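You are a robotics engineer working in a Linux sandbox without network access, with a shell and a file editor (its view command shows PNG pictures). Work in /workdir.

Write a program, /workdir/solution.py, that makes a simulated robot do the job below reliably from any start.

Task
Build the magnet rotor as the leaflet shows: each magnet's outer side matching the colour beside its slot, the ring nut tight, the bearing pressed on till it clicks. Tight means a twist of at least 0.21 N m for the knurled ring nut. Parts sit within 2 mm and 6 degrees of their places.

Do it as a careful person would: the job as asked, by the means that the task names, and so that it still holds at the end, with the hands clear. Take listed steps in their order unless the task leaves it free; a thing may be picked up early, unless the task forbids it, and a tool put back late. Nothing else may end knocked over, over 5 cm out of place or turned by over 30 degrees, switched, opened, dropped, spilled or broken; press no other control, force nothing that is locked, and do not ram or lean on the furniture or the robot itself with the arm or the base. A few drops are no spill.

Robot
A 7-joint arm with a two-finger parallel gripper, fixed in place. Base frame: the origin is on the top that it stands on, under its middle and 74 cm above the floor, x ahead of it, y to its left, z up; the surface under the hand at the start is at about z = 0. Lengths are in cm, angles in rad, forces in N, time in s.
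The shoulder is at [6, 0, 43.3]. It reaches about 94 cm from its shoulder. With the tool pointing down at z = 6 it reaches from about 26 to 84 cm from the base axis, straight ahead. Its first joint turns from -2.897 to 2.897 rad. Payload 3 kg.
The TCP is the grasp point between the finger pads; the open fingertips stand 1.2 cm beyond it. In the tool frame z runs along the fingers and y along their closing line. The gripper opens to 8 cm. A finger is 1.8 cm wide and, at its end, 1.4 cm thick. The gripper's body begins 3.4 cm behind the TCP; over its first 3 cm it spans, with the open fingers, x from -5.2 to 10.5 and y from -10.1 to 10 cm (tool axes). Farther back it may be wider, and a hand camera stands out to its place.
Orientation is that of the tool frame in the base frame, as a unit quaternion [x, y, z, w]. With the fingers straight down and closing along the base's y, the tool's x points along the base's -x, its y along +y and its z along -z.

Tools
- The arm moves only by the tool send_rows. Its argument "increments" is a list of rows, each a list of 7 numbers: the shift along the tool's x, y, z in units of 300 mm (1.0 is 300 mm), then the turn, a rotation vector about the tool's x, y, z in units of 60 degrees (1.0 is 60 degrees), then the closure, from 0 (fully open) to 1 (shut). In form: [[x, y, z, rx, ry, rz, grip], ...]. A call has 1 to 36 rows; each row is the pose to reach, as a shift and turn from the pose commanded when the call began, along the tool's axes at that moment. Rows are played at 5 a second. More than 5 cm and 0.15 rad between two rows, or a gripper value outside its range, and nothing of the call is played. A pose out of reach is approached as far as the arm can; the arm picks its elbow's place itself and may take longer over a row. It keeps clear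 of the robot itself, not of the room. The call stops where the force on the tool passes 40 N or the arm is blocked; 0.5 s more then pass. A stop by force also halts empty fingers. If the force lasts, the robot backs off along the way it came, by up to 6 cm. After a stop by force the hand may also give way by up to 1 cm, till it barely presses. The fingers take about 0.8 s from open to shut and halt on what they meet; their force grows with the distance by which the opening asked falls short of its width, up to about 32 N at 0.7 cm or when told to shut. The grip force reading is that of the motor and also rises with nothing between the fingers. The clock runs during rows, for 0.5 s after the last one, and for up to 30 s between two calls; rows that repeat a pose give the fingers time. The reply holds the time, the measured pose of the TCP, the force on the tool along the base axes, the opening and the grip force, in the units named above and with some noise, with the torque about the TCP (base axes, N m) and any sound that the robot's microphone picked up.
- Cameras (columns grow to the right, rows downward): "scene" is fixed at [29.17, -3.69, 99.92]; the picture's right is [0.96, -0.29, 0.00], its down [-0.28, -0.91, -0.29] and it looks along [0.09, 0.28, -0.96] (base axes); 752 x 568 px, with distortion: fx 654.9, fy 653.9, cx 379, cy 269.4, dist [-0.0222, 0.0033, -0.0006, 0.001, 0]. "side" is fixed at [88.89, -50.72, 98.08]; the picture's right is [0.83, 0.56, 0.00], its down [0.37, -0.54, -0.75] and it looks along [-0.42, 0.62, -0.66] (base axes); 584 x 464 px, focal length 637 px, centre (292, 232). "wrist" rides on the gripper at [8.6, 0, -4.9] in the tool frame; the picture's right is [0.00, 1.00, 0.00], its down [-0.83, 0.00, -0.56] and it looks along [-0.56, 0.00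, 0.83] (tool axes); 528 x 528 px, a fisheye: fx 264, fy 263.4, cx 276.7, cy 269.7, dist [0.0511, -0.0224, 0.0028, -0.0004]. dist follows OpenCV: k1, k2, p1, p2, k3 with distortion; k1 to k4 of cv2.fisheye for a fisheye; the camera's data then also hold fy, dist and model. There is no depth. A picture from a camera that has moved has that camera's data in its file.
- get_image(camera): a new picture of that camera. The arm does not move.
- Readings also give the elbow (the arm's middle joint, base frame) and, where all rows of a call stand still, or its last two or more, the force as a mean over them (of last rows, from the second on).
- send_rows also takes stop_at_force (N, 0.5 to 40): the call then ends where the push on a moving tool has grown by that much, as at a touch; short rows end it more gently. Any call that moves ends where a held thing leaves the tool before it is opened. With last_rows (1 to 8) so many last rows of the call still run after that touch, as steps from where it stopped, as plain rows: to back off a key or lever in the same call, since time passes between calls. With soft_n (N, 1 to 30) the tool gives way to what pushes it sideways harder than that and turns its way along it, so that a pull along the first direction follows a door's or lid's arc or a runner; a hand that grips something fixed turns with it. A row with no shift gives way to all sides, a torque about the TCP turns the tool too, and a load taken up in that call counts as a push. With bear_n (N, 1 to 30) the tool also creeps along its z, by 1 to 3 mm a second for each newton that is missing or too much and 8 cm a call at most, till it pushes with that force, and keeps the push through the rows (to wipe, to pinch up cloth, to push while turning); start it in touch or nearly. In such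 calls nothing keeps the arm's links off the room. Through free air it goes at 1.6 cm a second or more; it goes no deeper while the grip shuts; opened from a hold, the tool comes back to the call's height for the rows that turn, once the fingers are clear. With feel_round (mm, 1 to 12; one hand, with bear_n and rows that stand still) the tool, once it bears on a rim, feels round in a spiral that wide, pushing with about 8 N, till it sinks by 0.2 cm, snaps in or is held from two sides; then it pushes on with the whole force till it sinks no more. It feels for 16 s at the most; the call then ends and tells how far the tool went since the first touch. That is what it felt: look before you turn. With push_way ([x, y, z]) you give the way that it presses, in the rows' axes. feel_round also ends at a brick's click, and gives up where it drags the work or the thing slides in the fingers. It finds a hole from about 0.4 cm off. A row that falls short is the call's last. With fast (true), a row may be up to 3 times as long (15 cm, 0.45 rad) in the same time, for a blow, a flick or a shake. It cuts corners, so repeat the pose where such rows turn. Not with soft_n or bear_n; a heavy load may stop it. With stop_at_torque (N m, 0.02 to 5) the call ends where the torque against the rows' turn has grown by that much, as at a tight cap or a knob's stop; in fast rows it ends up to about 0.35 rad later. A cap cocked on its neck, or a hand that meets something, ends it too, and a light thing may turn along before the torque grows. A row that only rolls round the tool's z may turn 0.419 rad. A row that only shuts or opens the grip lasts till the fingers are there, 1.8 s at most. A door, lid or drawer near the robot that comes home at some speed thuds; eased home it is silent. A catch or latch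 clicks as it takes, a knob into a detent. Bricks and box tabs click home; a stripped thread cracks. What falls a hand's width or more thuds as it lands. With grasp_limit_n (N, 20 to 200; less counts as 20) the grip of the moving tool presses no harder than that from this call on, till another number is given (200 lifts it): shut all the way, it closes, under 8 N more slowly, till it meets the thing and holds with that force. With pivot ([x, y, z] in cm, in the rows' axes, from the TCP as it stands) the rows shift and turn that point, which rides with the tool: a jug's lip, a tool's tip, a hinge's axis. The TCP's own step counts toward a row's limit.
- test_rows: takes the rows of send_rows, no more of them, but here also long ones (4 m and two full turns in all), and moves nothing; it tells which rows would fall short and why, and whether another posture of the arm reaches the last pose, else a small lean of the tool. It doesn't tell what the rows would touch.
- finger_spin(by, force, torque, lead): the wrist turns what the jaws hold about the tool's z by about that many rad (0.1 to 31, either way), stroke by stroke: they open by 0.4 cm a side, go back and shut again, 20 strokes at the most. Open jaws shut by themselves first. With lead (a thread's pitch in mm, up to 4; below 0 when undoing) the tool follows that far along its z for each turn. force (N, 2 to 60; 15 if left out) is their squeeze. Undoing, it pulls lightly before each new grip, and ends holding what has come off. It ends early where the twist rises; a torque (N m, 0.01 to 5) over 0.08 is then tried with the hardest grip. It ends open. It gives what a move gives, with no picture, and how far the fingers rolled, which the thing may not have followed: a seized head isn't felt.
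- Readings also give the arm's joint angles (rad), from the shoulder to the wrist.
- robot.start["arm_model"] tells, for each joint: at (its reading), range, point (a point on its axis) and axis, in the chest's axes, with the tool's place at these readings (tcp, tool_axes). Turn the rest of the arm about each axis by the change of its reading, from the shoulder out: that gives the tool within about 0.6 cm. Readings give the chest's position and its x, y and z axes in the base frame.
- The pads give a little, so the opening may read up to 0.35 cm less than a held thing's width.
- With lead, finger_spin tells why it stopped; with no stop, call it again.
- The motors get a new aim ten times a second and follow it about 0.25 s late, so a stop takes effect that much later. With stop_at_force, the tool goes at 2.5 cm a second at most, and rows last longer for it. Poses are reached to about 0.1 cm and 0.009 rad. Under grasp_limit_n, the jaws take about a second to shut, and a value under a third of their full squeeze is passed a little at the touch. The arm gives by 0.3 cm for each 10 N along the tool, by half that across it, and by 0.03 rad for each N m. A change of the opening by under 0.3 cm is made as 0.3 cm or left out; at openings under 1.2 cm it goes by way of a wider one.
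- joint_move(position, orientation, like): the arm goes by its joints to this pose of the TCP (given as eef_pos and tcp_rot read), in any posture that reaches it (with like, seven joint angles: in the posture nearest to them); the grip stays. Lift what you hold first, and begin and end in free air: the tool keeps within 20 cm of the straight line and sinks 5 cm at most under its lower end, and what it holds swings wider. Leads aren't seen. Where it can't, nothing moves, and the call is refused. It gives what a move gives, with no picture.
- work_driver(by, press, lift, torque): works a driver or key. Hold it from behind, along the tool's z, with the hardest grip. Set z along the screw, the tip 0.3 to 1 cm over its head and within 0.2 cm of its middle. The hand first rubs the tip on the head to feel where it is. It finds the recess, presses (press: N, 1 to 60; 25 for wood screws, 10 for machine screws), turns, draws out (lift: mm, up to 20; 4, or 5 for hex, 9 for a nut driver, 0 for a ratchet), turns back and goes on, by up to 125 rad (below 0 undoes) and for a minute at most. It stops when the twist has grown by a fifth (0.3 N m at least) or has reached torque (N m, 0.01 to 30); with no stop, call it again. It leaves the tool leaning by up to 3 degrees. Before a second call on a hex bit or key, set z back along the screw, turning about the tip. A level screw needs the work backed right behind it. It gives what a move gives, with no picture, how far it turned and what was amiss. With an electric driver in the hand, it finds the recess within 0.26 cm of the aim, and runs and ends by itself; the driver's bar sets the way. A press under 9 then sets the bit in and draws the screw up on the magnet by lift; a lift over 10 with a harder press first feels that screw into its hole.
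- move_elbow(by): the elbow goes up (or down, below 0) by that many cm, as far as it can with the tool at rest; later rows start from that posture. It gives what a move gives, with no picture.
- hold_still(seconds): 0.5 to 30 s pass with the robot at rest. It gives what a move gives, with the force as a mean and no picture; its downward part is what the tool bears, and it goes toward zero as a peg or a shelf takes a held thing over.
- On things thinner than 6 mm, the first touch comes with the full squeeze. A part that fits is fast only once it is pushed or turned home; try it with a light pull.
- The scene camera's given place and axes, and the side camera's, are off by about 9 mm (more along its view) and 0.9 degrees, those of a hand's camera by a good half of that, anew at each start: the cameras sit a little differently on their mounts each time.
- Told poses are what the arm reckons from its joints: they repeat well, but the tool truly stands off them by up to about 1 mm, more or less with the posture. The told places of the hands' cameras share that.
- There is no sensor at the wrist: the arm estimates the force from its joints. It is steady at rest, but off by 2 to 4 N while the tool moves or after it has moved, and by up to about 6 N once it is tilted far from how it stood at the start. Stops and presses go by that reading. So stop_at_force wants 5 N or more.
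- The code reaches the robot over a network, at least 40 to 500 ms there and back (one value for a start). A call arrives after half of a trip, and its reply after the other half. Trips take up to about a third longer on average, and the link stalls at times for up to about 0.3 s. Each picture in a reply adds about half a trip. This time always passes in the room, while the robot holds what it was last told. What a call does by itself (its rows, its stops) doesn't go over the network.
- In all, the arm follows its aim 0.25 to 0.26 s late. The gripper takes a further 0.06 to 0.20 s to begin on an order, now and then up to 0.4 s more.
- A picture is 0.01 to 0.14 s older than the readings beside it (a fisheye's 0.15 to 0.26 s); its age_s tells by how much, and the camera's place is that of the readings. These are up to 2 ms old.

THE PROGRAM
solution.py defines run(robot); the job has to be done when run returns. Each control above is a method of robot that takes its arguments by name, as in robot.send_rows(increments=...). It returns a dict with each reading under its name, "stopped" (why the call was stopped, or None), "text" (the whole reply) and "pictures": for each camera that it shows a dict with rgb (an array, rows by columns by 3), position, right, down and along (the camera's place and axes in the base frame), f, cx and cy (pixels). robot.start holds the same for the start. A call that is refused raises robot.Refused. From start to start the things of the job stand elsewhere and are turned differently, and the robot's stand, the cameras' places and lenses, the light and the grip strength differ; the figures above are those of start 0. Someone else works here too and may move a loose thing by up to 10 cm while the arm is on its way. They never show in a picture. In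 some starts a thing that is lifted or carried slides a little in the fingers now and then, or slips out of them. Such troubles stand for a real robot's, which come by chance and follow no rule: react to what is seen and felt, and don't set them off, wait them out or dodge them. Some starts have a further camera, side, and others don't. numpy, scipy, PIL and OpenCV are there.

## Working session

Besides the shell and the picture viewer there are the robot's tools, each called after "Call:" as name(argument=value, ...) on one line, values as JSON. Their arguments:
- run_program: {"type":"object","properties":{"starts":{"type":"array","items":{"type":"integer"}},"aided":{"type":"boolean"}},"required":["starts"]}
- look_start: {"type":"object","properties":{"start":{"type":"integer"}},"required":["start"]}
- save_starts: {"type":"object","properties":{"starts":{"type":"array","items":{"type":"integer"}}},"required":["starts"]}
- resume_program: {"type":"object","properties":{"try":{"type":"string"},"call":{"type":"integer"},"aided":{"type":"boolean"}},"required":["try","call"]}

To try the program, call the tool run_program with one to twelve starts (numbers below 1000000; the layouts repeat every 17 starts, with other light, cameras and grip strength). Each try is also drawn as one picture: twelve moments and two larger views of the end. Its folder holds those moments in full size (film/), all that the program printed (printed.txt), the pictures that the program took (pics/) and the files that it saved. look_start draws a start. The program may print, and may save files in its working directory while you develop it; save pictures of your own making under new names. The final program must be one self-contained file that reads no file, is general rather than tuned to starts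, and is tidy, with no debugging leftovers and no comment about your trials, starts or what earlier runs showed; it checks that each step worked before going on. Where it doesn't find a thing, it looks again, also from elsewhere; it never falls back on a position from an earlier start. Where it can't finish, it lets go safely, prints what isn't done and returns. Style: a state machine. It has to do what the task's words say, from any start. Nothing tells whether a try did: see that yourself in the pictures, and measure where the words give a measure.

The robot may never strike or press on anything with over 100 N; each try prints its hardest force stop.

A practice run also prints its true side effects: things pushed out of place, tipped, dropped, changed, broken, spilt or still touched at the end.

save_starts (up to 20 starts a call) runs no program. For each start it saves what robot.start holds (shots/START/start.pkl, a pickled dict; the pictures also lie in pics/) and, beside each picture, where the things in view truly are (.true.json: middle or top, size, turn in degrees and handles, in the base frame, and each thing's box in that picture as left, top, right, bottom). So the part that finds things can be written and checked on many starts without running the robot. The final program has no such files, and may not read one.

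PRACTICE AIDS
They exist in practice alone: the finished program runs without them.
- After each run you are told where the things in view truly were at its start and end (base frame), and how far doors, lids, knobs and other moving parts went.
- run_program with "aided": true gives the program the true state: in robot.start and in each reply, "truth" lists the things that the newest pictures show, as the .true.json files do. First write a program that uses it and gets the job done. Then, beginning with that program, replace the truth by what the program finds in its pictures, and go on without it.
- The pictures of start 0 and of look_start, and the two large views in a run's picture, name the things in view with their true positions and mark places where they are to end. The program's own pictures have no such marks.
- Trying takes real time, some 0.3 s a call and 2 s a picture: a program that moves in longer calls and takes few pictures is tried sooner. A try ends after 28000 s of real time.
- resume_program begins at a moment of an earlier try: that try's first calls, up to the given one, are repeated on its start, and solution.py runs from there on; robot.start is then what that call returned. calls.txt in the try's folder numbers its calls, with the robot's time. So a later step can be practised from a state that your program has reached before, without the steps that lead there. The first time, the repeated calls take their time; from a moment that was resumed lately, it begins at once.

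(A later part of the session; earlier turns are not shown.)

View /workdir/pics/a.png

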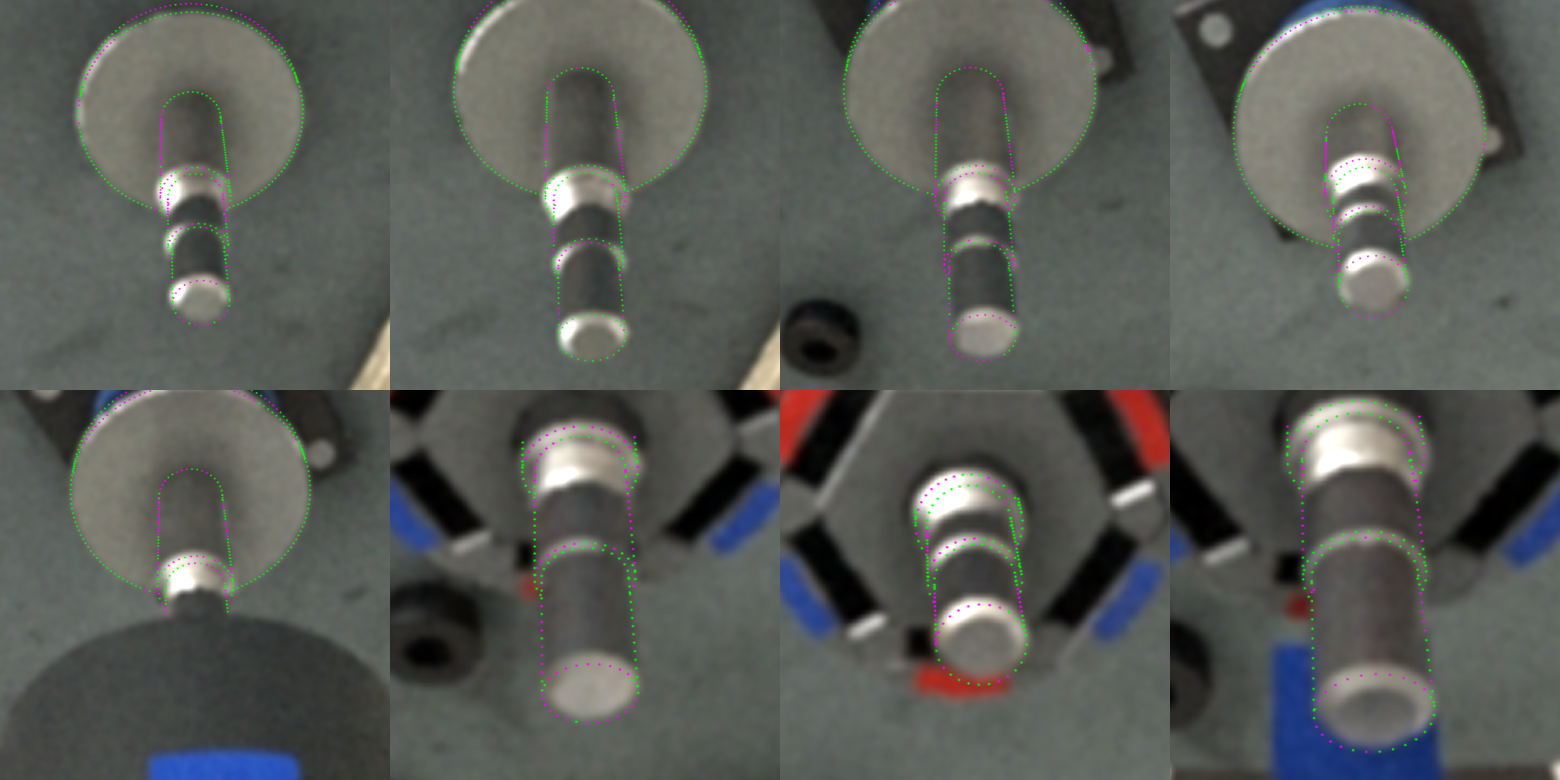

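```bash
cd /workdir && ls && wc -l src/*.py dev/*.py && cat src/a_head.py src/b_shapes.py src/b_things.py
```

```text
dev
pics
runs
shots
solution.py
src
start0
    97 src/a_head.py
   104 src/b_shapes.py
   148 src/b_things.py
   280 src/c_arm.py
   194 src/d_view.py
    51 src/e_find.py
   126 src/f_bench.py
   186 src/g_scout.py
   270 src/h_job.py
    37 dev/cam.py
    63 dev/d1.py
    10 dev/dbg.py
    20 dev/e1.py
    30 dev/e2.py
    16 dev/e3.py
    29 dev/e4.py
    19 dev/e5.py
    25 dev/e6.py
    24 dev/e7.py
    24 dev/e8.py
    35 dev/kin.py
    57 dev/lib0.py
    19 dev/lib1.py
    73 dev/log.py
    16 dev/meas.py
    10 dev/mont.py
    10 dev/t.py
    18 dev/t1.py
    40 dev/t2.py
    26 dev/t3.py
     4 dev/t4.py
    13 dev/t5.py
    23 dev/t6.py
    14 dev/t7.py
    18 dev/t8.py
    30 dev/t9.py
     6 dev/view0.py
    70 dev/vis.py
  2235 total
"""Builds the magnet rotor: shaft, core, six magnets, balancing plate, ring nut, bearing.

Lengths are in cm, angles in rad, forces in N; places are in the base frame unless said otherwise.
"""
import time
from collections import namedtuple
from functools import cached_property

import cv2
import numpy as np
from scipy import ndimage
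from scipy.optimize import least_squares
from scipy.spatial.transform import Rotation

TAU = 2 * np.pi
UP = np.array([0.0, 0.0, 1.0])


class Trouble(Exception):
    """A step did not work out; the state machine decides how to go on."""


# ---------------------------------------------------------------- geometry

def turn(vector):
    return Rotation.from_rotvec(vector).as_matrix()


def wrap(angle, period=TAU):
    return (angle + period / 2) % period - period / 2


def heading(angle):
    """Level unit vector(s) at this angle."""
    return np.stack([np.cos(angle), np.sin(angle), np.zeros_like(angle)], axis=-1)


def bearing_of(vector):
    return np.arctan2(vector[1], vector[0])


def flat_distance(a, b):
    return float(np.hypot(a[0] - b[0], a[1] - b[1]))


class Pose(namedtuple("Pose", "p R")):
    """A place and an orientation; a * b is b, given in a's frame, seen from outside."""

    def __mul__(self, other):
        return Pose(self.p + self.R @ other.p, self.R @ other.R)

    def inverse(self):
        return Pose(-self.R.T @ self.p, self.R.T)

    def apply(self, points):
        return np.asarray(points, float) @ self.R.T + self.p

    def moved(self, shift):
        return Pose(self.p + shift, self.R)

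    def raised(self, height):
        return self.moved(height * UP)

    def at_height(self, z):
        return self.raised(z - self.p[2])

    def turned(self, vector, about=None):
        about = self.p if about is None else about
        return Pose(about + turn(vector) @ (self.p - about), turn(vector) @ self.R)

    def angle_to(self, other):
        return Rotation.from_matrix(other.R @ self.R.T).as_rotvec()

    def toward(self, other, share):
        return Pose(self.p + share * (other.p - self.p), turn(share * self.angle_to(other)) @ self.R)

    @property
    def yaw(self):
        return bearing_of(self.R[:, 0])


def upright(place, yaw=0.0):
    return Pose(np.array(place, float), turn(yaw * UP))


def tool_pose(place, yaw, lean=0.0):
    """Fingers down, the camera's side toward yaw; a lean above 0 tips the wrist to that side."""
    return Pose(np.array(place, float), turn(yaw * UP) @ turn([0, lean, 0]) @ np.diag([1.0, -1.0, -1.0]))


def along(poses, step=2.0):
    """Poses at short steps on straight lines through these."""
    way = [poses[0]]
    for a, b in zip(poses, poses[1:]):
        count = int(max(np.linalg.norm(b.p - a.p), 12 * np.linalg.norm(a.angle_to(b))) / step) + 1
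        way += [a.toward(b, k / count) for k in range(1, count + 1)]
    return way


# ---------------------------------------------------------------- shapes

class Solid(namedtuple("Solid", "middle half round")):
    """A box along its frame's axes, or the upright cylinder that fills such a box."""

    def blocks(self, eye, points):
        """Tells for each point whether the solid lies between it and the eye."""
        start, half = points - self.middle, self.half - 0.02
        ray = eye - points + 1e-9
        ends = np.stack([(-half - start) / ray, (half - start) / ray])
        enter, leave = ends.min(axis=0).max(axis=-1).clip(min=0), ends.max(axis=0).min(axis=-1).clip(max=1)
        if not self.round:
            return enter < leave
        start, ray = start[..., :2], ray[..., :2]
        nearest = np.clip(-(start * ray).sum(axis=-1) / (ray * ray).sum(axis=-1), enter, leave)
        return (enter < leave) & (np.linalg.norm(start + nearest[..., None] * ray, axis=-1) < half[0])

    def distance(self, points):
        """How far outside each point lies; below 0 inside."""
        offset = np.abs(points - self.middle)
        if self.round:
            offset[:, 0], offset[:, 1] = np.hypot(offset[:, 0], offset[:, 1]), 0
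        outside = offset - self.half
        return np.linalg.norm(np.maximum(outside, 0), axis=1) + np.minimum(outside.max(axis=1), 0)

    def rim(self, z, inset=0.0, step=0.12):
        """The outline at a height, as rows of a point and a direction."""
        half_x, half_y = self.half[:2] - inset
        outline = circle(half_x, z, step) if self.round else rectangle(half_x, half_y, z, step)
        return shifted(outline, upright([*self.middle[:2], 0]))

    def edges(self, eye):
        """The lines that bound the solid as seen from the eye."""
        bottom, top = self.middle[2] - self.half[2], self.middle[2] + self.half[2]
        if self.round:
            grazing = np.arccos(min(1.0, self.half[0] / flat_distance(eye, self.middle)))
            corners = self.half[0] * heading(bearing_of(eye - self.middle) + np.array([-grazing, grazing]))
        else:
            corners = self.half * [[1, 1, 0], [1, -1, 0], [-1, 1, 0], [-1, -1, 0]]
        sides = [line(self.middle + corner - self.half[2] * UP, self.middle + corner + self.half[2] * UP)
                 for corner in corners]
        return np.vstack([self.rim(bottom), self.rim(top), *sides])

    def surface(self):
        """Points on the wall and the top."""
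        bottom, top = self.middle[2] - self.half[2], self.middle[2] + self.half[2]
        step = np.clip(self.half[:2].min() / 2, 0.3, 0.7) + self.half[:2].min() / 20
        levels = [(z, 0.0) for z in np.arange(top, bottom, -max(step, 0.8))]
        levels += [(top, inset) for inset in np.arange(step, self.half[:2].min(), step)]
        return np.vstack([self.rim(z, inset, step)[:, 0] for z, inset in levels])


def box(x_from, x_to, y_from, y_to, z_from, z_to, is_round=False):
    low, high = np.array([x_from, y_from, z_from], float), np.array([x_to, y_to, z_to], float)
    return Solid((low + high) / 2, np.abs(high - low) / 2, is_round)


def block(length, width, z_from, z_to):
    return box(-length / 2, length / 2, -width / 2, width / 2, z_from, z_to)


def cylinder(diameter, z_from, z_to):
    return block(diameter, diameter, z_from, z_to)._replace(round=True)


def line(start, end, step=0.12):
    start, way = np.array(start, float), np.subtract(end, start)
    count = int(np.linalg.norm(way) / step) + 1
    return np.array([[start + (k + 0.5) / count * way, way / np.linalg.norm(way)] for k in range(count)])


def circle(radius, z, step=0.12):
    angles = np.linspace(0, TAU, int(TAU * radius / step) + 3, endpoint=False)
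    return np.stack([radius * heading(angles) + z * UP, heading(angles + TAU / 4)], axis=1)


def rectangle(half_x, half_y, z, step=0.12):
    corners = [[half_x, half_y, z], [-half_x, half_y, z], [-half_x, -half_y, z], [half_x, -half_y, z]]
    return np.vstack([line(corners[k - 1], corners[k], step) for k in range(4)])


def shifted(edges, pose):
    return np.stack([pose.apply(edges[:, 0]), edges[:, 1] @ pose.R.T], axis=1)


def repeated(edges, place, count):
    """Copies of edges at a place, evenly round the axis."""
    return np.vstack([shifted(edges, upright([0, 0, 0], k * TAU / count) * upright(place)) for k in range(count)])


def ring(inner, outer, z):
    """Points on a level ring."""
    return np.vstack([circle(radius, z, 0.15)[:, 0] for radius in np.arange(inner, outer + 0.01, 0.15)])


def frame(half_x, half_y, width, z):
    """Points on a level frame round a rectangle."""
    return np.vstack([rectangle(half_x + out, half_y + out, z)[:, 0] for out in np.arange(0, width + 0.01, 0.15)])


def lattice(x, y, z):
    return np.stack(np.meshgrid(x, y, z), axis=-1).reshape(-1, 3)


# ---------------------------------------------------------------- the things of the job

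class Colour(namedtuple("Colour", "light warm green wanted", defaults=[True])):
    """Ranges of tint against the bare table; ~colour is anything else."""

    def holds(self, tints):
        low, high = np.array(self[:3]).T
        return ((tints > low) & (tints < high)).all(axis=-1) == self.wanted

    def __invert__(self):
        return self._replace(wanted=False)


TABLE = Colour((-0.5, 0.3), (-0.15, 0.07), (-0.09, 0.09))
STEEL = Colour((-0.45, 0.8), (0.055, 0.22), (-0.08, 0.05))
BLACK = Colour((-4, -0.52), (-0.35, 0.45), (-0.25, 0.2))
BRASS = Colour((-0.7, 1.1), (0.55, 1.8), (0.08, 0.5))
ORANGE = Colour((-0.35, 0.8), (0.36, 2.2), (-0.28, 0.06))
RED = Colour((-1.3, 0.7), (0.35, 2.8), (-1.2, -0.17))
BLUE = Colour((-1.3, 0.7), (-2.2, -0.33), (-0.45, 0.12))
BEIGE = Colour((0.15, 1.0), (0.19, 0.45), (-0.08, 0.07))
PAPER = Colour((0.55, 2.5), (-0.1, 0.33), (-0.12, 0.1))


class Kind:
    """A thing's shape, standing on its frame's origin, with the lines and the coloured patches that show on it.

    It looks the same again after a turn by period; 0 is for round things.
    """

    def __init__(self, name, solids, marks=(), patches=(), period=0.0):
        self.name, self.solids, self.marks, self.patches, self.period = name, solids, list(marks), patches, period
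        self.height = max(solid.middle[2] + solid.half[2] for solid in solids)

    @cached_property
    def surface(self):
        return np.vstack([solid.surface() for solid in self.solids])


class Part(Kind):
    """A part of the rotor: where it is gripped, how wide it is there, and the heights of its foot when it
    first meets the rotor, when it has slid on, and when it is home."""

    def __init__(self, name, grip, width, heights, **looks):
        super().__init__(name, **looks)
        self.grip, self.width = grip, width
        self.entry, self.rest, self.seat = heights


class Thing(namedtuple("Thing", "kind pose")):
    def at(self, pose):
        return Thing(self.kind, pose)

    def edges(self, eye):
        """The lines that face the eye, in the thing's own frame."""
        eye = self.pose.inverse().apply(eye)
        return np.vstack([solid.edges(eye) for solid in self.kind.solids] + self.kind.marks)

    def blocks(self, eye, points):
        own = self.pose.inverse()
        eye, points = own.apply(eye), own.apply(points)
        return np.any([solid.blocks(eye, points) for solid in self.kind.solids], axis=0)

    def clearance(self, points):
        """The least distance from the thing to these points."""
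        near = self.pose.inverse().apply(points[np.abs(points - self.pose.p).max(axis=1) < 28])
        return min(solid.distance(near).min(initial=10.0) for solid in self.kind.solids)


def surface_of(things):
    return np.vstack([thing.pose.apply(thing.kind.surface) for thing in things])


def core_paint(side):
    """Points on the three red paint marks of the core, or for side -1 on the blue ones."""
    return repeated(line([0, -0.5, 3], [0, 0.5, 3]), [side * 2.66, 0, 0], 3)[:, 0]


def magnet_paint(side):
    """Points on the red half of a magnet, or for side -1 on the blue half."""
    across = np.linspace(-0.6, 0.6, 7)
    return np.vstack([lattice(side * np.array([0.08, 0.12, 0.16]), across, 2.92),
                      lattice(side * 0.25, across, np.linspace(0.3, 2.7, 6))])


def leaflet_row(height, *stretches):
    return LEAFLET_LEAN.apply(np.vstack([line([a, height, 0], [b, height, 0], 0.3)[:, 0] for a, b in stretches]))


SLOT_RADIUS = 2.05
RACK_POCKETS = [upright([3.2 * (k - 2.5), 0, 0.4]) for k in range(6)]
LEAFLET_LEAN = Pose(np.zeros(3), turn([1.103, 0, 0]))

SHAFT = Part(
    "shaft", grip=10.4, width=0.95, heights=(3.0, 1.2, 1.2),
    solids=[cylinder(1.2, 0, 1.8), cylinder(2, 1.8, 3.4), cylinder(5.3, 3.4, 4), cylinder(1.4, 4, 7.6),
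            cylinder(1.1, 7.6, 9.4), cylinder(0.95, 9.4, 10.86)],
    marks=[circle(0.56, 8.4), circle(0.35, 11)],
    patches=[(STEEL, ring(1, 2.4, 4)), (~STEEL, ring(2.9, 3.3, 4)), (~BLACK, ring(1.8, 2.4, 4))])
CORE = Part(
    "core", grip=3.0, width=5.8, heights=(12.2, 5.2, 5.2), period=TAU / 3, solids=[cylinder(5.8, 0, 3)],
    marks=[circle(0.78, 3), repeated(rectangle(0.29, 0.84, 3), [SLOT_RADIUS, 0, 0], 6),
           repeated(rectangle(0.23, 0.67, 3), [2.65, 0, 0], 6)],
    patches=[(RED, core_paint(1)), (BLUE, core_paint(-1)), (~BLUE, ring(1, 1.6, 3))])
MAGNET = Part(
    "magnet", grip=3.2, width=1.6, heights=(8.2, 5.2, 5.2), period=TAU, solids=[block(0.46, 1.58, 0.02, 2.9)],
    marks=[line([0, -0.75, 2.92], [0, 0.75, 2.92], 0.06)], patches=[(RED, magnet_paint(1)), (BLUE, magnet_paint(-1))])
PLATE = Part(
    "plate", grip=1.35, width=5.7, heights=(12.2, 8.2, 8.2), solids=[cylinder(5.66, 0, 0.8)],
    marks=[circle(0.78, 0.8)], patches=[(BRASS, ring(1.1, 2.6, 0.8)), (~BRASS, ring(3.2, 3.7, 0.8))])
NUT = Part(
    "ring nut", grip=1.45, width=2.8, heights=(12.2, 9.6, 9.0), solids=[cylinder(2.72, 0, 1.2)],
    marks=[circle(0.6, 1.2)], patches=[(BLACK, ring(0.15, 1.2, 1.2)), (~BLACK, ring(2, 2.3, 0.6))])
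BEARING = Part(
    "bearing", grip=1.35, width=2.6, heights=(12.2, 10.7, 10.6), solids=[cylinder(2.6, 0, 0.8)],
    marks=[circle(0.7, 0.8, 0.08), circle(1.06, 0.8, 0.08)],
    patches=[(ORANGE, ring(0.8, 0.95, 0.8)), (~ORANGE, ring(1.4, 1.85, 0.8)), (~RED, ring(1.4, 1.85, 0.8))])
ORDER = [SHAFT, CORE, *[MAGNET] * 6, PLATE, NUT, BEARING]

FIXTURE = Kind(
    "fixture", [block(7, 7, 0, 0.6), cylinder(4.8, 0.6, 3)], [repeated(circle(0.4, 0.65, 0.06), [2.7, 2.7, 0], 4)],
    [(BLUE, ring(0.9, 2.2, 3)), (BLACK, frame(2.7, 2.7, 0.6, 0.6)), (TABLE, frame(4.2, 4.2, 0.8, 0))], TAU / 4)
RACK = Kind("rack", [block(20.9, 3, 0, 1.2)], period=TAU / 2,
            patches=[(BEIGE, frame(9.9, 0.95, 0.3, 1.2)), (~BEIGE, frame(11, 2.1, 0.5, 1.2))])
STAND = Kind("stand", [block(6.4, 4, 0, 0.6), cylinder(2.8, 0.6, 2.6)], period=TAU / 2,
             patches=[(BEIGE, frame(2.2, 1.2, 0.6, 0.6)), (~BEIGE, frame(3.7, 2.5, 0.5, 0.6))])
LEAFLET = Kind("leaflet", [box(-21, 21, 0, 29.7, -0.2, 0)])
LEAFLET_FOOT = Kind(
    "leaflet", [box(-21, 21, 0, 0.1, 0, 0.1)], period=TAU,
    patches=[(TABLE, lattice(np.arange(-21, 21, 0.3), [-1.0, -1.7], 0)),
             (~PAPER, leaflet_row(1.5, (-23.5, -21.5), (21.5, 23.5))),
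             *((PAPER, leaflet_row(height, (-20.5, 20.5))) for height in (0.9, 3, 9, 16))])
PLATFORM = Thing(Kind("platform", [box(-19, 14.8, -12.6, 21.6, 6.6, 10.25)]), upright([0, 0, 0]))

FINGERTIP = 1.2
PALM = box(-2.2, 2.2, -10.2, 10.2, -11.5, -3.4)
WRIST = [box(-5.3, -2.2, -1.9, 1.9, -8.5, -4.4), box(7, 11.2, -1.7, 1.7, -8.8, -4.7), cylinder(10.5, -27, -10),
         box(2.2, 7.5, -0.7, 0.7, -10.4, -6.8), box(-2.5, 5, -10, 10, -15.5, -11)]
HAND_CORNERS = [[11.2, 0, -4.7], [-5.3, 0, -4.4]]  # what comes lowest when the tool leans


def hand(pose, gap, rest=WRIST):
    """The gripper at this opening, with the rest of the hand."""
    fingers = [box(-0.95, 0.95, side * gap / 2, side * (gap / 2 + thickness), z_from, z_to) for side in (-1, 1)
               for thickness, z_from, z_to in ((1.45, -0.6, FINGERTIP), (2.0, -1.6, -0.6), (2.7, -3.4, -1.6))]
    return Thing(Kind("hand", [PALM, *fingers, *rest]), pose)
```

```bash
cd /workdir && cat src/c_arm.py src/d_view.py
```

```text
# ---------------------------------------------------------------- the arm

class Kinematics:
    """The arm's joints, from the model that the robot gives."""

    FAMILIES = ([0.0, 0.5, 0.0, 2.3, 0.0, 0.4, 0.0],  # elbow up, to the left, to the right
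                [1.3, 1.0, -1.0, 2.5, 1.7, 0.8, -1.1],
                [-1.3, 1.0, 1.0, 2.5, -1.7, 0.8, 1.1])

    def __init__(self, start):
        model, chest = start["arm_model"], np.array(start["chest position"])
        self.zero = np.array(model["at"])
        self.low, self.high = np.array(model["range"]).T + [[0.04], [-0.04]]
        self.low[5] = max(self.low[5], -0.3)  # beyond this the hand comes too near the forearm
        self.points = np.array(model["point"]) + chest
        self.axes = np.array(model["axis"]) / np.linalg.norm(model["axis"], axis=1)[:, None]
        self.tool = Pose(np.array(model["tcp"]) + chest, np.array(model["tool_axes"]).T)
        self.skew = np.array([np.cross(np.eye(3), axis) for axis in self.axes])
        self.shoulder = self.points[0]

    def forward(self, joints):
        """The tool's pose, and a point on each joint's axis and its direction."""
        angle = (joints - self.zero)[:, None, None]
        turns = np.eye(3) + np.sin(angle) * self.skew + (1 - np.cos(angle)) * (self.skew @ self.skew)
        R, shift, points, axes = np.eye(3), np.zeros(3), np.empty((7, 3)), np.empty((7, 3))
        for k in range(7):
            points[k], axes[k] = R @ self.points[k] + shift, R @ self.axes[k]
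            R = R @ turns[k]
            shift = points[k] - R @ self.points[k]
        return Pose(shift, R) * self.tool, points, axes

    def solve(self, pose, joints):
        """Joint angles near the given ones that reach the pose, or None."""
        for _ in range(30):
            tool, points, axes = self.forward(joints)
            error = np.r_[(pose.p - tool.p) / 30, tool.angle_to(pose)]
            if np.abs(error).max() < 5e-4:
                return joints
            jacobian = np.r_[np.cross(axes, tool.p - points).T / 30, axes.T]
            free = np.ones(7)
            for _ in range(2):
                step = free * (jacobian.T @ np.linalg.solve((jacobian * free) @ jacobian.T + 1e-4 * np.eye(6), error))
                free = free * ~(((joints <= self.low) & (step < 0)) | ((joints >= self.high) & (step > 0)))
            joints = np.clip(joints + step * min(1.0, 0.4 / np.abs(step).max()), self.low, self.high)
        return None

    def follow(self, poses, joints):
        """The joint angles along a way, or None where it can't be followed."""
        track = []
        for pose in poses:
            before, joints = joints, self.solve(pose, joints)
            if joints is None or (track and np.abs(joints - before).max() > 0.5):
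                return None
            track.append(joints)
        return np.array(track)

    def seeds(self, pose):
        """A first guess of the joint angles for each family of postures."""
        side = bearing_of(pose.p - self.shoulder)
        middle = (self.low[6] + self.high[6]) / 2
        for family in self.FAMILIES:
            joints = np.array(family)
            joints[0] += side
            joints[6] = middle + wrap(joints[6] + side + np.pi - pose.yaw - middle)
            yield np.clip(joints, self.low, self.high)

    def strain(self, track):
        """Grows as the joints come near their ends."""
        room = np.minimum(track - self.low, self.high - track).min(axis=0)
        wanted = np.array([0.3, 0.15, 0.3, 0.12, 0.3, 0.2, 0.35])
        return float((np.maximum(1 - room / wanted, 0) ** 2).sum())

    def link_clearance(self, joints, obstacles):
        """The least distance between the forearm and the obstacles."""
        _, points, _ = self.forward(joints)
        spine = np.linspace(points[3], points[4], 8)
        high = obstacles[obstacles[:, 2] > spine[:, 2].min() - 12]
        return float(np.linalg.norm(high[:, None] - spine, axis=2).min()) - 7.5 if len(high) else 10.0


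HIGH, LOW = 32.0, 17.0  # travel heights: above the leaflet, and above the parts

Route = namedtuple("Route", "way joints cost")  # poses from the travel height down, and the joints at the first


class Arm:
    """Moves the hand and keeps track of the pose that was commanded last."""

    def __init__(self, robot):
        self.robot, self.reply = robot, robot.start
        self.kinematics = Kinematics(robot.start)
        self.aim = self.pose
        self.gap_asked = min(8.0, self.gap)
        self.load = None  # what the hand holds, placed in the tool frame
        self.travel_height = HIGH
        self.way_out = []
        self.sounds = []

    @property
    def pose(self):
        return Pose(np.array(self.reply["eef_pos"], float), Rotation.from_quat(self.reply["tcp_rot"]).as_matrix())

    @property
    def joints(self):
        return np.array(self.reply["joint angles"], float)

    @property
    def gap(self):
        return self.reply["finger_gap"]

    def call(self, control, **arguments):
        """Works one of the robot's controls; gives why it was stopped, or None."""
        try:
            self.reply = getattr(self.robot, control)(**arguments)
        except self.robot.Refused as refusal:
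            raise Trouble(f"{control} was refused: {refusal}") from None
        if self.reply.get("heard"):
            self.sounds.append(str(self.reply["heard"]))
        self.aim = self.pose
        return self.reply["stopped"]

    def is_at(self, goal):
        return np.linalg.norm(self.pose.p - goal.p) < 0.2 and np.linalg.norm(self.pose.angle_to(goal)) < 0.02

    def send(self, poses, gap=None, **options):
        """Plays these poses as rows; gives why the call was stopped, or None."""
        self.gap_asked = self.gap_asked if gap is None else gap
        closure = float(np.clip(1 - self.gap_asked / 8, 0, 1))
        rows = [[*map(float, self.aim.R.T @ (pose.p - self.aim.p) / 30),
                 *map(float, self.aim.R.T @ self.aim.angle_to(pose) / (TAU / 6)), closure] for pose in poses]
        stopped = self.call("send_rows", increments=rows, **options)
        if not stopped and "bear_n" not in options and self.is_at(poses[-1]):
            self.aim = poses[-1]
        return stopped

    def steps(self, goal, step, turn_step=0.13):
        count = int(np.ceil(max(np.linalg.norm(goal.p - self.aim.p) / step,
                                np.linalg.norm(self.aim.angle_to(goal)) / turn_step, 1)))
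        return [self.aim.toward(goal, k / count) for k in range(1, count + 1)]

    def move(self, goal, step=3.0, gap=None, rest=0):
        """A straight move through free air."""
        for _ in range(4):
            stopped = self.send((self.steps(goal, step) + [goal] * rest)[:36], gap)
            if stopped:
                raise Trouble(f"the arm was stopped: {stopped}")
            if self.is_at(goal):
                return
        raise Trouble("the arm can't reach its aim")

    def place_exactly(self, goal, step=1.5, within=0.03):
        """Moves, then takes out what error is left."""
        self.move(goal, step, rest=1)
        for _ in range(4):
            if flat_distance(self.pose.p, goal.p) < within and abs(self.pose.p[2] - goal.p[2]) < 2 * within:
                break
            self.aim = self.aim.toward(self.pose, 0.5)
            self.move(goal, rest=1)

    def touch(self, goal, force, step=0.25):
        """Moves slowly until something is met; tells whether it was."""
        for _ in range(4):
            rows = self.steps(goal, step)
            if self.send(rows[:36], stop_at_force=force):
                return True
            if len(rows) <= 36:
                break
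        return False

    def bear_down(self, force, poses=None, **options):
        """Pushes straight down with this force, at rest or through these poses."""
        return self.send(poses or [self.aim] * 6, bear_n=force, push_way=(-self.aim.R[2]).tolist(), **options)

    def set_gap(self, gap):
        self.send([self.aim] * 3, gap)

    def grips(self, kind):
        """Tells whether the fingers stand as wide as they do on such a part."""
        return -0.4 < self.gap - kind.width < 0.2

    def take(self, part):
        """Notes that the fingers hold this part, which they have drawn to their middle."""
        place, axes = self.pose.inverse() * part.pose
        self.load = part.at(Pose(place * [1, 0, 1], axes))

    def held(self):
        """What the hand holds, as a list of things in the base frame."""
        return [self.load.at(self.pose * self.load.pose)] if self.load else []

    @staticmethod
    def room(poses, gap, obstacles, load=None):
        """The least distance between the obstacles and the hand, with a load, at these poses."""
        things = [hand(pose, gap) for pose in poses] + [load.at(pose * load.pose) for pose in poses if load]
        return min(thing.clearance(obstacles) for thing in things)

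    def route(self, poses, gap, obstacles, load=None):
        """Plans the way from the travel height down through these poses; None if there is none."""
        kinematics, best = self.kinematics, None
        outward = heading(bearing_of(poses[0].p - kinematics.shoulder))
        for shift in (0.0, 5.0, 10.0, -5.0):
            gate = poses[0].at_height(max(self.travel_height, poses[0].p[2])).moved(shift * outward)
            if shift and self.room(along([gate, poses[0]]), gap, obstacles, load) < 1.0:
                continue
            way_up = along([*poses[::-1], gate, gate.raised(3)], 3.0)
            for family, seed in enumerate(kinematics.seeds(poses[-1])):
                track = kinematics.follow(way_up, seed)
                if track is None or kinematics.link_clearance(track[0], obstacles) < 1.0:
                    continue
                cost = kinematics.strain(track) + 0.25 * (family > 0) + 0.02 * abs(shift)
                if best is None or cost < best.cost:
                    best = Route([gate, *poses], track[-1], cost)
                if best.cost < 0.2:
                    return best
        return best

    def leave(self):
        """Goes straight up, then back out the way that it came in."""
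        while self.way_out:
            pose = self.way_out[0]
            if flat_distance(pose.p, self.aim.p) < 4.0:
                pose = self.aim.at_height(max(pose.p[2], self.aim.p[2]))
            if np.linalg.norm(pose.p - self.aim.p) > 0.5:
                self.move(pose)
            self.way_out.pop(0)

    def swing(self, start, end, joints):
        """Short legs, as poses with their joint angles, that keep the tool level from one pose to another."""
        kinematics = self.kinematics
        first, last = kinematics.solve(start, self.joints), kinematics.solve(end, joints)
        if first is None or last is None:
            return None
        count = int((np.abs(last - first) / [1.2, 1, 1, 1, 1, 1, 2.5]).max()) + 1
        legs = [(start, first)]
        for share in np.arange(1, count) / count:
            between = first + share * (last - first)
            tool = kinematics.forward(between)[0]
            level = tool_pose(tool.at_height(start.toward(end, share).p[2]).p, tool.yaw)
            solved = kinematics.solve(level, between)
            legs.append((tool, between) if solved is None else (level, solved))
        return legs + [(end, last)]

    def is_free(self, legs, obstacles):
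        """Tells whether the hand, its load and the forearm keep well clear on these legs."""
        track = np.vstack([np.linspace(a, b, 9)[1:] for (_, a), (_, b) in zip(legs, legs[1:])])[:-1]
        poses = [self.kinematics.forward(joints)[0] for joints in track]
        return (min(pose.p[2] for pose in poses) > self.travel_height - 2.5
                and self.room(poses, 8.0, obstacles, self.load) > 2.0
                and min(self.kinematics.link_clearance(joints, obstacles) for joints in track) > 2.0)

    def travel(self, route, obstacles, gap=None):
        """Goes by the joints to the top of a route."""
        self.leave()
        gate = route.way[0]
        for height in self.travel_height + np.array([0, 3, 7, 12, 17, 23]):
            start, end = (pose.at_height(max(pose.p[2], height)) for pose in (self.aim, gate))
            legs = self.swing(start, end, route.joints)
            if legs and self.is_free(legs, obstacles):
                break
        else:
            raise Trouble("no free way for the arm")
        if start.p[2] > self.aim.p[2] + 0.3:
            self.move(start)
        for pose, joints in legs[1:]:
            self.swing_to(pose, joints)
        self.way_out = [route.way[1], gate] if flat_distance(gate.p, route.way[1].p) > 1 else [gate]
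        if end.p[2] > gate.p[2] or not self.is_at(gate) or gap not in (None, self.gap_asked):
            self.move(gate, gap=gap, rest=1)

    def swing_to(self, goal, joints):
        try:
            stopped = self.call("joint_move", position=goal.p.tolist(), like=joints.tolist(),
                                orientation=Rotation.from_matrix(goal.R).as_quat().tolist())
        except Trouble:
            return self.move(goal)
        if stopped:
            raise Trouble(f"the arm was stopped: {stopped}")
        if self.is_at(goal):
            self.aim = goal


# ---------------------------------------------------------------- pictures

def sample(image, pixels):
    where = pixels.reshape(len(pixels), -1, 2).astype(np.float32)
    return cv2.remap(image, where, None, cv2.INTER_LINEAR).reshape(*pixels.shape[:-1], 3)


def grid(middle, half, step):
    """A level square of points; the rows run along x."""
    offsets = step * np.arange(-round(half / step), round(half / step) + 1)
    x, y = np.meshgrid(offsets, offsets)
    return middle + np.stack([x, y, 0 * x], axis=-1)


class View:
    """A picture and the camera that took it; hand is the gripper, where the camera rides on it."""

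    def __init__(self, picture, hand=None, mount=None):
        axes = Rotation.from_matrix(np.array([picture["right"], picture["down"], picture["along"]]).T)
        self.told = Pose(np.array(picture["position"], float), axes.as_matrix())
        self.camera = self.told if mount is None else self.told * mount
        self.focal = np.array([picture["f"], picture.get("fy", picture["f"])], float)
        self.centre = np.array([picture["cx"], picture["cy"]], float)
        self.lens = np.r_[picture.get("dist", []), np.zeros(5)]
        self.fisheye = picture.get("model") == "fisheye"
        self.image = cv2.GaussianBlur(np.asarray(picture["rgb"], np.float32), (0, 0), 0.7)
        self.hand = hand

    def project(self, points):
        seen = (points - self.camera.p) @ self.camera.R
        across, depth, k = seen[..., :2], seen[..., 2:], self.lens
        if self.fisheye:
            radius = np.linalg.norm(across, axis=-1, keepdims=True) + 1e-9
            angle = np.arctan2(radius, depth)
            flat = across / radius * angle * np.polyval([k[3], k[2], k[1], k[0], 1], angle ** 2)
        else:
            flat = across / np.maximum(depth, 1.0)
            square = np.minimum((flat ** 2).sum(axis=-1, keepdims=True), 2.0)
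            flat = flat * np.polyval([k[4], k[1], k[0], 1], square)
        return flat * self.focal + self.centre

    @cached_property
    def tints(self):
        """For each pixel: how much lighter, warmer and greener it is than the bare table round it."""
        tints = np.log(self.image + 4) @ np.float32([[1 / 3, 1, -0.5], [1 / 3, 0, 1], [1 / 3, -1, -0.5]])
        ground = grid(self.camera.at_height(0).p, 1.2 * self.camera.p[2], self.camera.p[2] / 25).reshape(-1, 3)
        ground = ground[self.shows(ground, [PLATFORM]) & (np.linalg.norm(ground, axis=1) < 90)]
        seen = sample(tints, self.project(ground))
        alike = (np.abs(seen[:, None] - seen[::3]) < [0.3, 0.08, 0.06]).all(axis=2)
        table = np.median(seen[alike[:, (alike.sum(axis=0) * (seen[::3, 0] < 5.0)).argmax()]], axis=0)
        small, local = cv2.resize(tints, None, fx=0.25, fy=0.25, interpolation=cv2.INTER_AREA) - table, 0
        for leeway in ([0.55, 0.08, 0.06], [0.3, 0.05, 0.05]):
            bare = (np.abs(small - local) < leeway).all(axis=2, keepdims=True).astype(np.float32)
            local = cv2.GaussianBlur(small * bare, (0, 0), 7) / (cv2.GaussianBlur(bare, (0, 0), 7)[..., None] + 0.01)
        return tints - table - cv2.resize(local, tints.shape[1::-1])

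    def has_colour(self, points, colour):
        return colour.holds(sample(self.tints, self.project(points)))

    def shows(self, points, things=()):
        """Tells for each point whether it is in the picture, and behind neither the hand nor the things."""
        pixels, size = self.project(points), np.array(self.image.shape[1::-1])
        shown = ((pixels > 4) & (pixels < size - 5)).all(axis=-1)
        if self.fisheye:
            shown &= np.linalg.norm((pixels - self.centre) / self.focal, axis=-1) < 1.0
        for thing in [*things, self.hand] if self.hand else things:
            shown &= ~thing.blocks(self.camera.p, points)
        return shown


class Outline:
    """The edges of a thing that a view should show, and where the picture has them."""

    def __init__(self, view, thing, others=()):
        edges = thing.edges(view.camera.p)
        self.view, self.edges = view, edges[view.shows(thing.pose.apply(edges[:, 0]), [thing, *others])]
        placed = shifted(self.edges, thing.pose)
        along = view.project(placed[:, 0] + 0.01 * placed[:, 1]) - view.project(placed[:, 0])
        self.normals = along[:, ::-1] * [1, -1] / (np.linalg.norm(along, axis=1, keepdims=True) + 1e-9)
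        self.pixels = self.weights = None

    def drawn(self, pose):
        return self.view.project(pose.apply(self.edges[:, 0]))

    def sharpness(self, pixels):
        """From 0 to 1: how much the colour changes across the edges at these pixels."""
        ahead, behind = (np.sqrt(sample(self.view.image, pixels + side * self.normals) + 4) for side in (0.9, -0.9))
        change = np.linalg.norm(ahead - behind, axis=-1)
        return change / (change + 1.0)

    def snap(self, pose, reach):
        """Looks for the true edges within so many pixels of where this pose puts them."""
        ladder = np.arange(-reach - 0.25, reach + 0.26, 0.25)
        pixels = self.drawn(pose) + ladder[:, None, None] * self.normals
        sharp = self.sharpness(pixels)
        peaks = (sharp[1:-1] >= sharp[:-2]) & (sharp[1:-1] >= sharp[2:])
        liked = sharp[1:-1] * peaks * (1 - 0.4 * (ladder[1:-1, None] / reach) ** 2)
        best, each = liked.argmax(axis=0), np.arange(len(self.edges))
        self.pixels = pixels[best + 1, each]
        self.weights = np.clip((liked[best, each] - 0.15) / 0.4, 0, 1)

    def misfit(self, pose):
        return ((self.drawn(pose) - self.pixels) * self.normals).sum(axis=1)

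    def agreement(self, pose):
        """For each edge point, from 0 to 1: how well the picture bears it out."""
        return self.weights * (np.abs(self.misfit(pose)) < 1.0)


def likeness(thing, views, others=(), poses=None):
    """The share of a thing's own colours that the views show, at its pose or at each of several near it."""
    placings = [thing.pose] if poses is None else poses
    hits, count = np.zeros(len(placings)), 1e-9
    for view in views:
        for colour, points in thing.kind.patches:
            shown = points[view.shows(thing.pose.apply(points), [thing, *others])]
            if colour.wanted and len(shown):
                hits += view.has_colour(np.array([pose.apply(shown) for pose in placings]), colour).sum(axis=1)
                count += len(shown)
    return float(hits[0] / count) if poses is None else hits / count


def displaced(pose, twist):
    return pose.turned(twist[3:]).moved(twist[:3])


def freedom(x=0.0, y=0.0, z=0.0, yaw=0.0):
    """The ways in which an upright thing may be off, each as a shift and turn of the likely size."""
    twists = np.diag([x, y, z, 0, 0, yaw])
    return twists[twists.any(axis=1)]


def fit(thing, views, twists, others=()):
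    """Moves a thing along the twists until its edges lie on the pictures'; also gives how well they do."""
    def place(amounts):
        return displaced(thing.pose, amounts @ twists)

    def outlines_at(amounts):
        outlines = (Outline(view, thing.at(place(amounts)), others) for view in views)
        return [outline for outline in outlines if len(outline.edges) > 10]

    def best_of(trials):
        poses = [place(trial) for trial in trials]
        score = sum(outline.sharpness(np.array([outline.drawn(pose) for pose in poses])).sum(axis=1)
                    for outline in outlines)
        score *= 1 + likeness(thing, views, others, poses)
        return trials[np.argmax(score * (1 - 0.01 * (trials ** 2).sum(axis=1)))]

    def misfits(amounts):
        pose = place(amounts)
        return np.concatenate([outline.weights * outline.misfit(pose) for outline in outlines] + [0.3 * amounts])

    amounts, unit = np.zeros(len(twists)), np.eye(len(twists))
    outlines, ladder = outlines_at(amounts), np.linspace(-2, 2, 21)
    if not outlines:
        return thing, 0.0
    amounts = best_of(np.array([a * unit[0] + b * unit[1] for a in ladder for b in ladder]))
    for direction in unit[::-1]:
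        amounts = best_of(amounts + np.outer(ladder, direction))
    for reach in (3.0, 2.0, 1.5):
        outlines = outlines_at(amounts) or outlines
        for outline in outlines:
            outline.snap(place(amounts), reach)
        amounts = least_squares(misfits, amounts, loss="cauchy", f_scale=0.5).x
    agreement = np.concatenate([outline.agreement(place(amounts)) for outline in outlines])
    return thing.at(place(amounts)), float(agreement.mean())


def fit_mount(fixture, sightings, others=()):
    """How the camera truly sits on the hand, from views paired with where each puts the fixture.

    Gives the correction of the camera's pose, the fixture, and how well the pictures bear them out.
    """
    def unpack(values):
        mount = displaced(upright([0, 0, 0]), values[:6] * [0.5, 0.5, 0.5, 0.01, 0.01, 0.01])
        for view, _ in sightings:
            view.camera = view.told * mount
        return mount, displaced(fixture.pose, values[6:] @ freedom(x=2, y=2, yaw=0.1))

    def misfits(values):
        pose = unpack(values)[1]
        return np.concatenate([outline.weights * outline.misfit(pose) for outline in outlines] + [0.3 * values])

    values = np.zeros(9)
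    for loss, reach in (("soft_l1", 2.5), ("cauchy", 2.5), ("cauchy", 1.5)):
        outlines = [Outline(view, seen, others) for view, seen in sightings]
        for outline, (_, seen) in zip(outlines, sightings):
            outline.snap(seen.pose, reach)
        values = least_squares(misfits, values, loss=loss, f_scale=0.5).x
        mount, pose = unpack(values)
        sightings = [(view, fixture.at(pose)) for view, _ in sightings]
    return mount, fixture.at(pose), float(np.concatenate([outline.agreement(pose) for outline in outlines]).mean())
```

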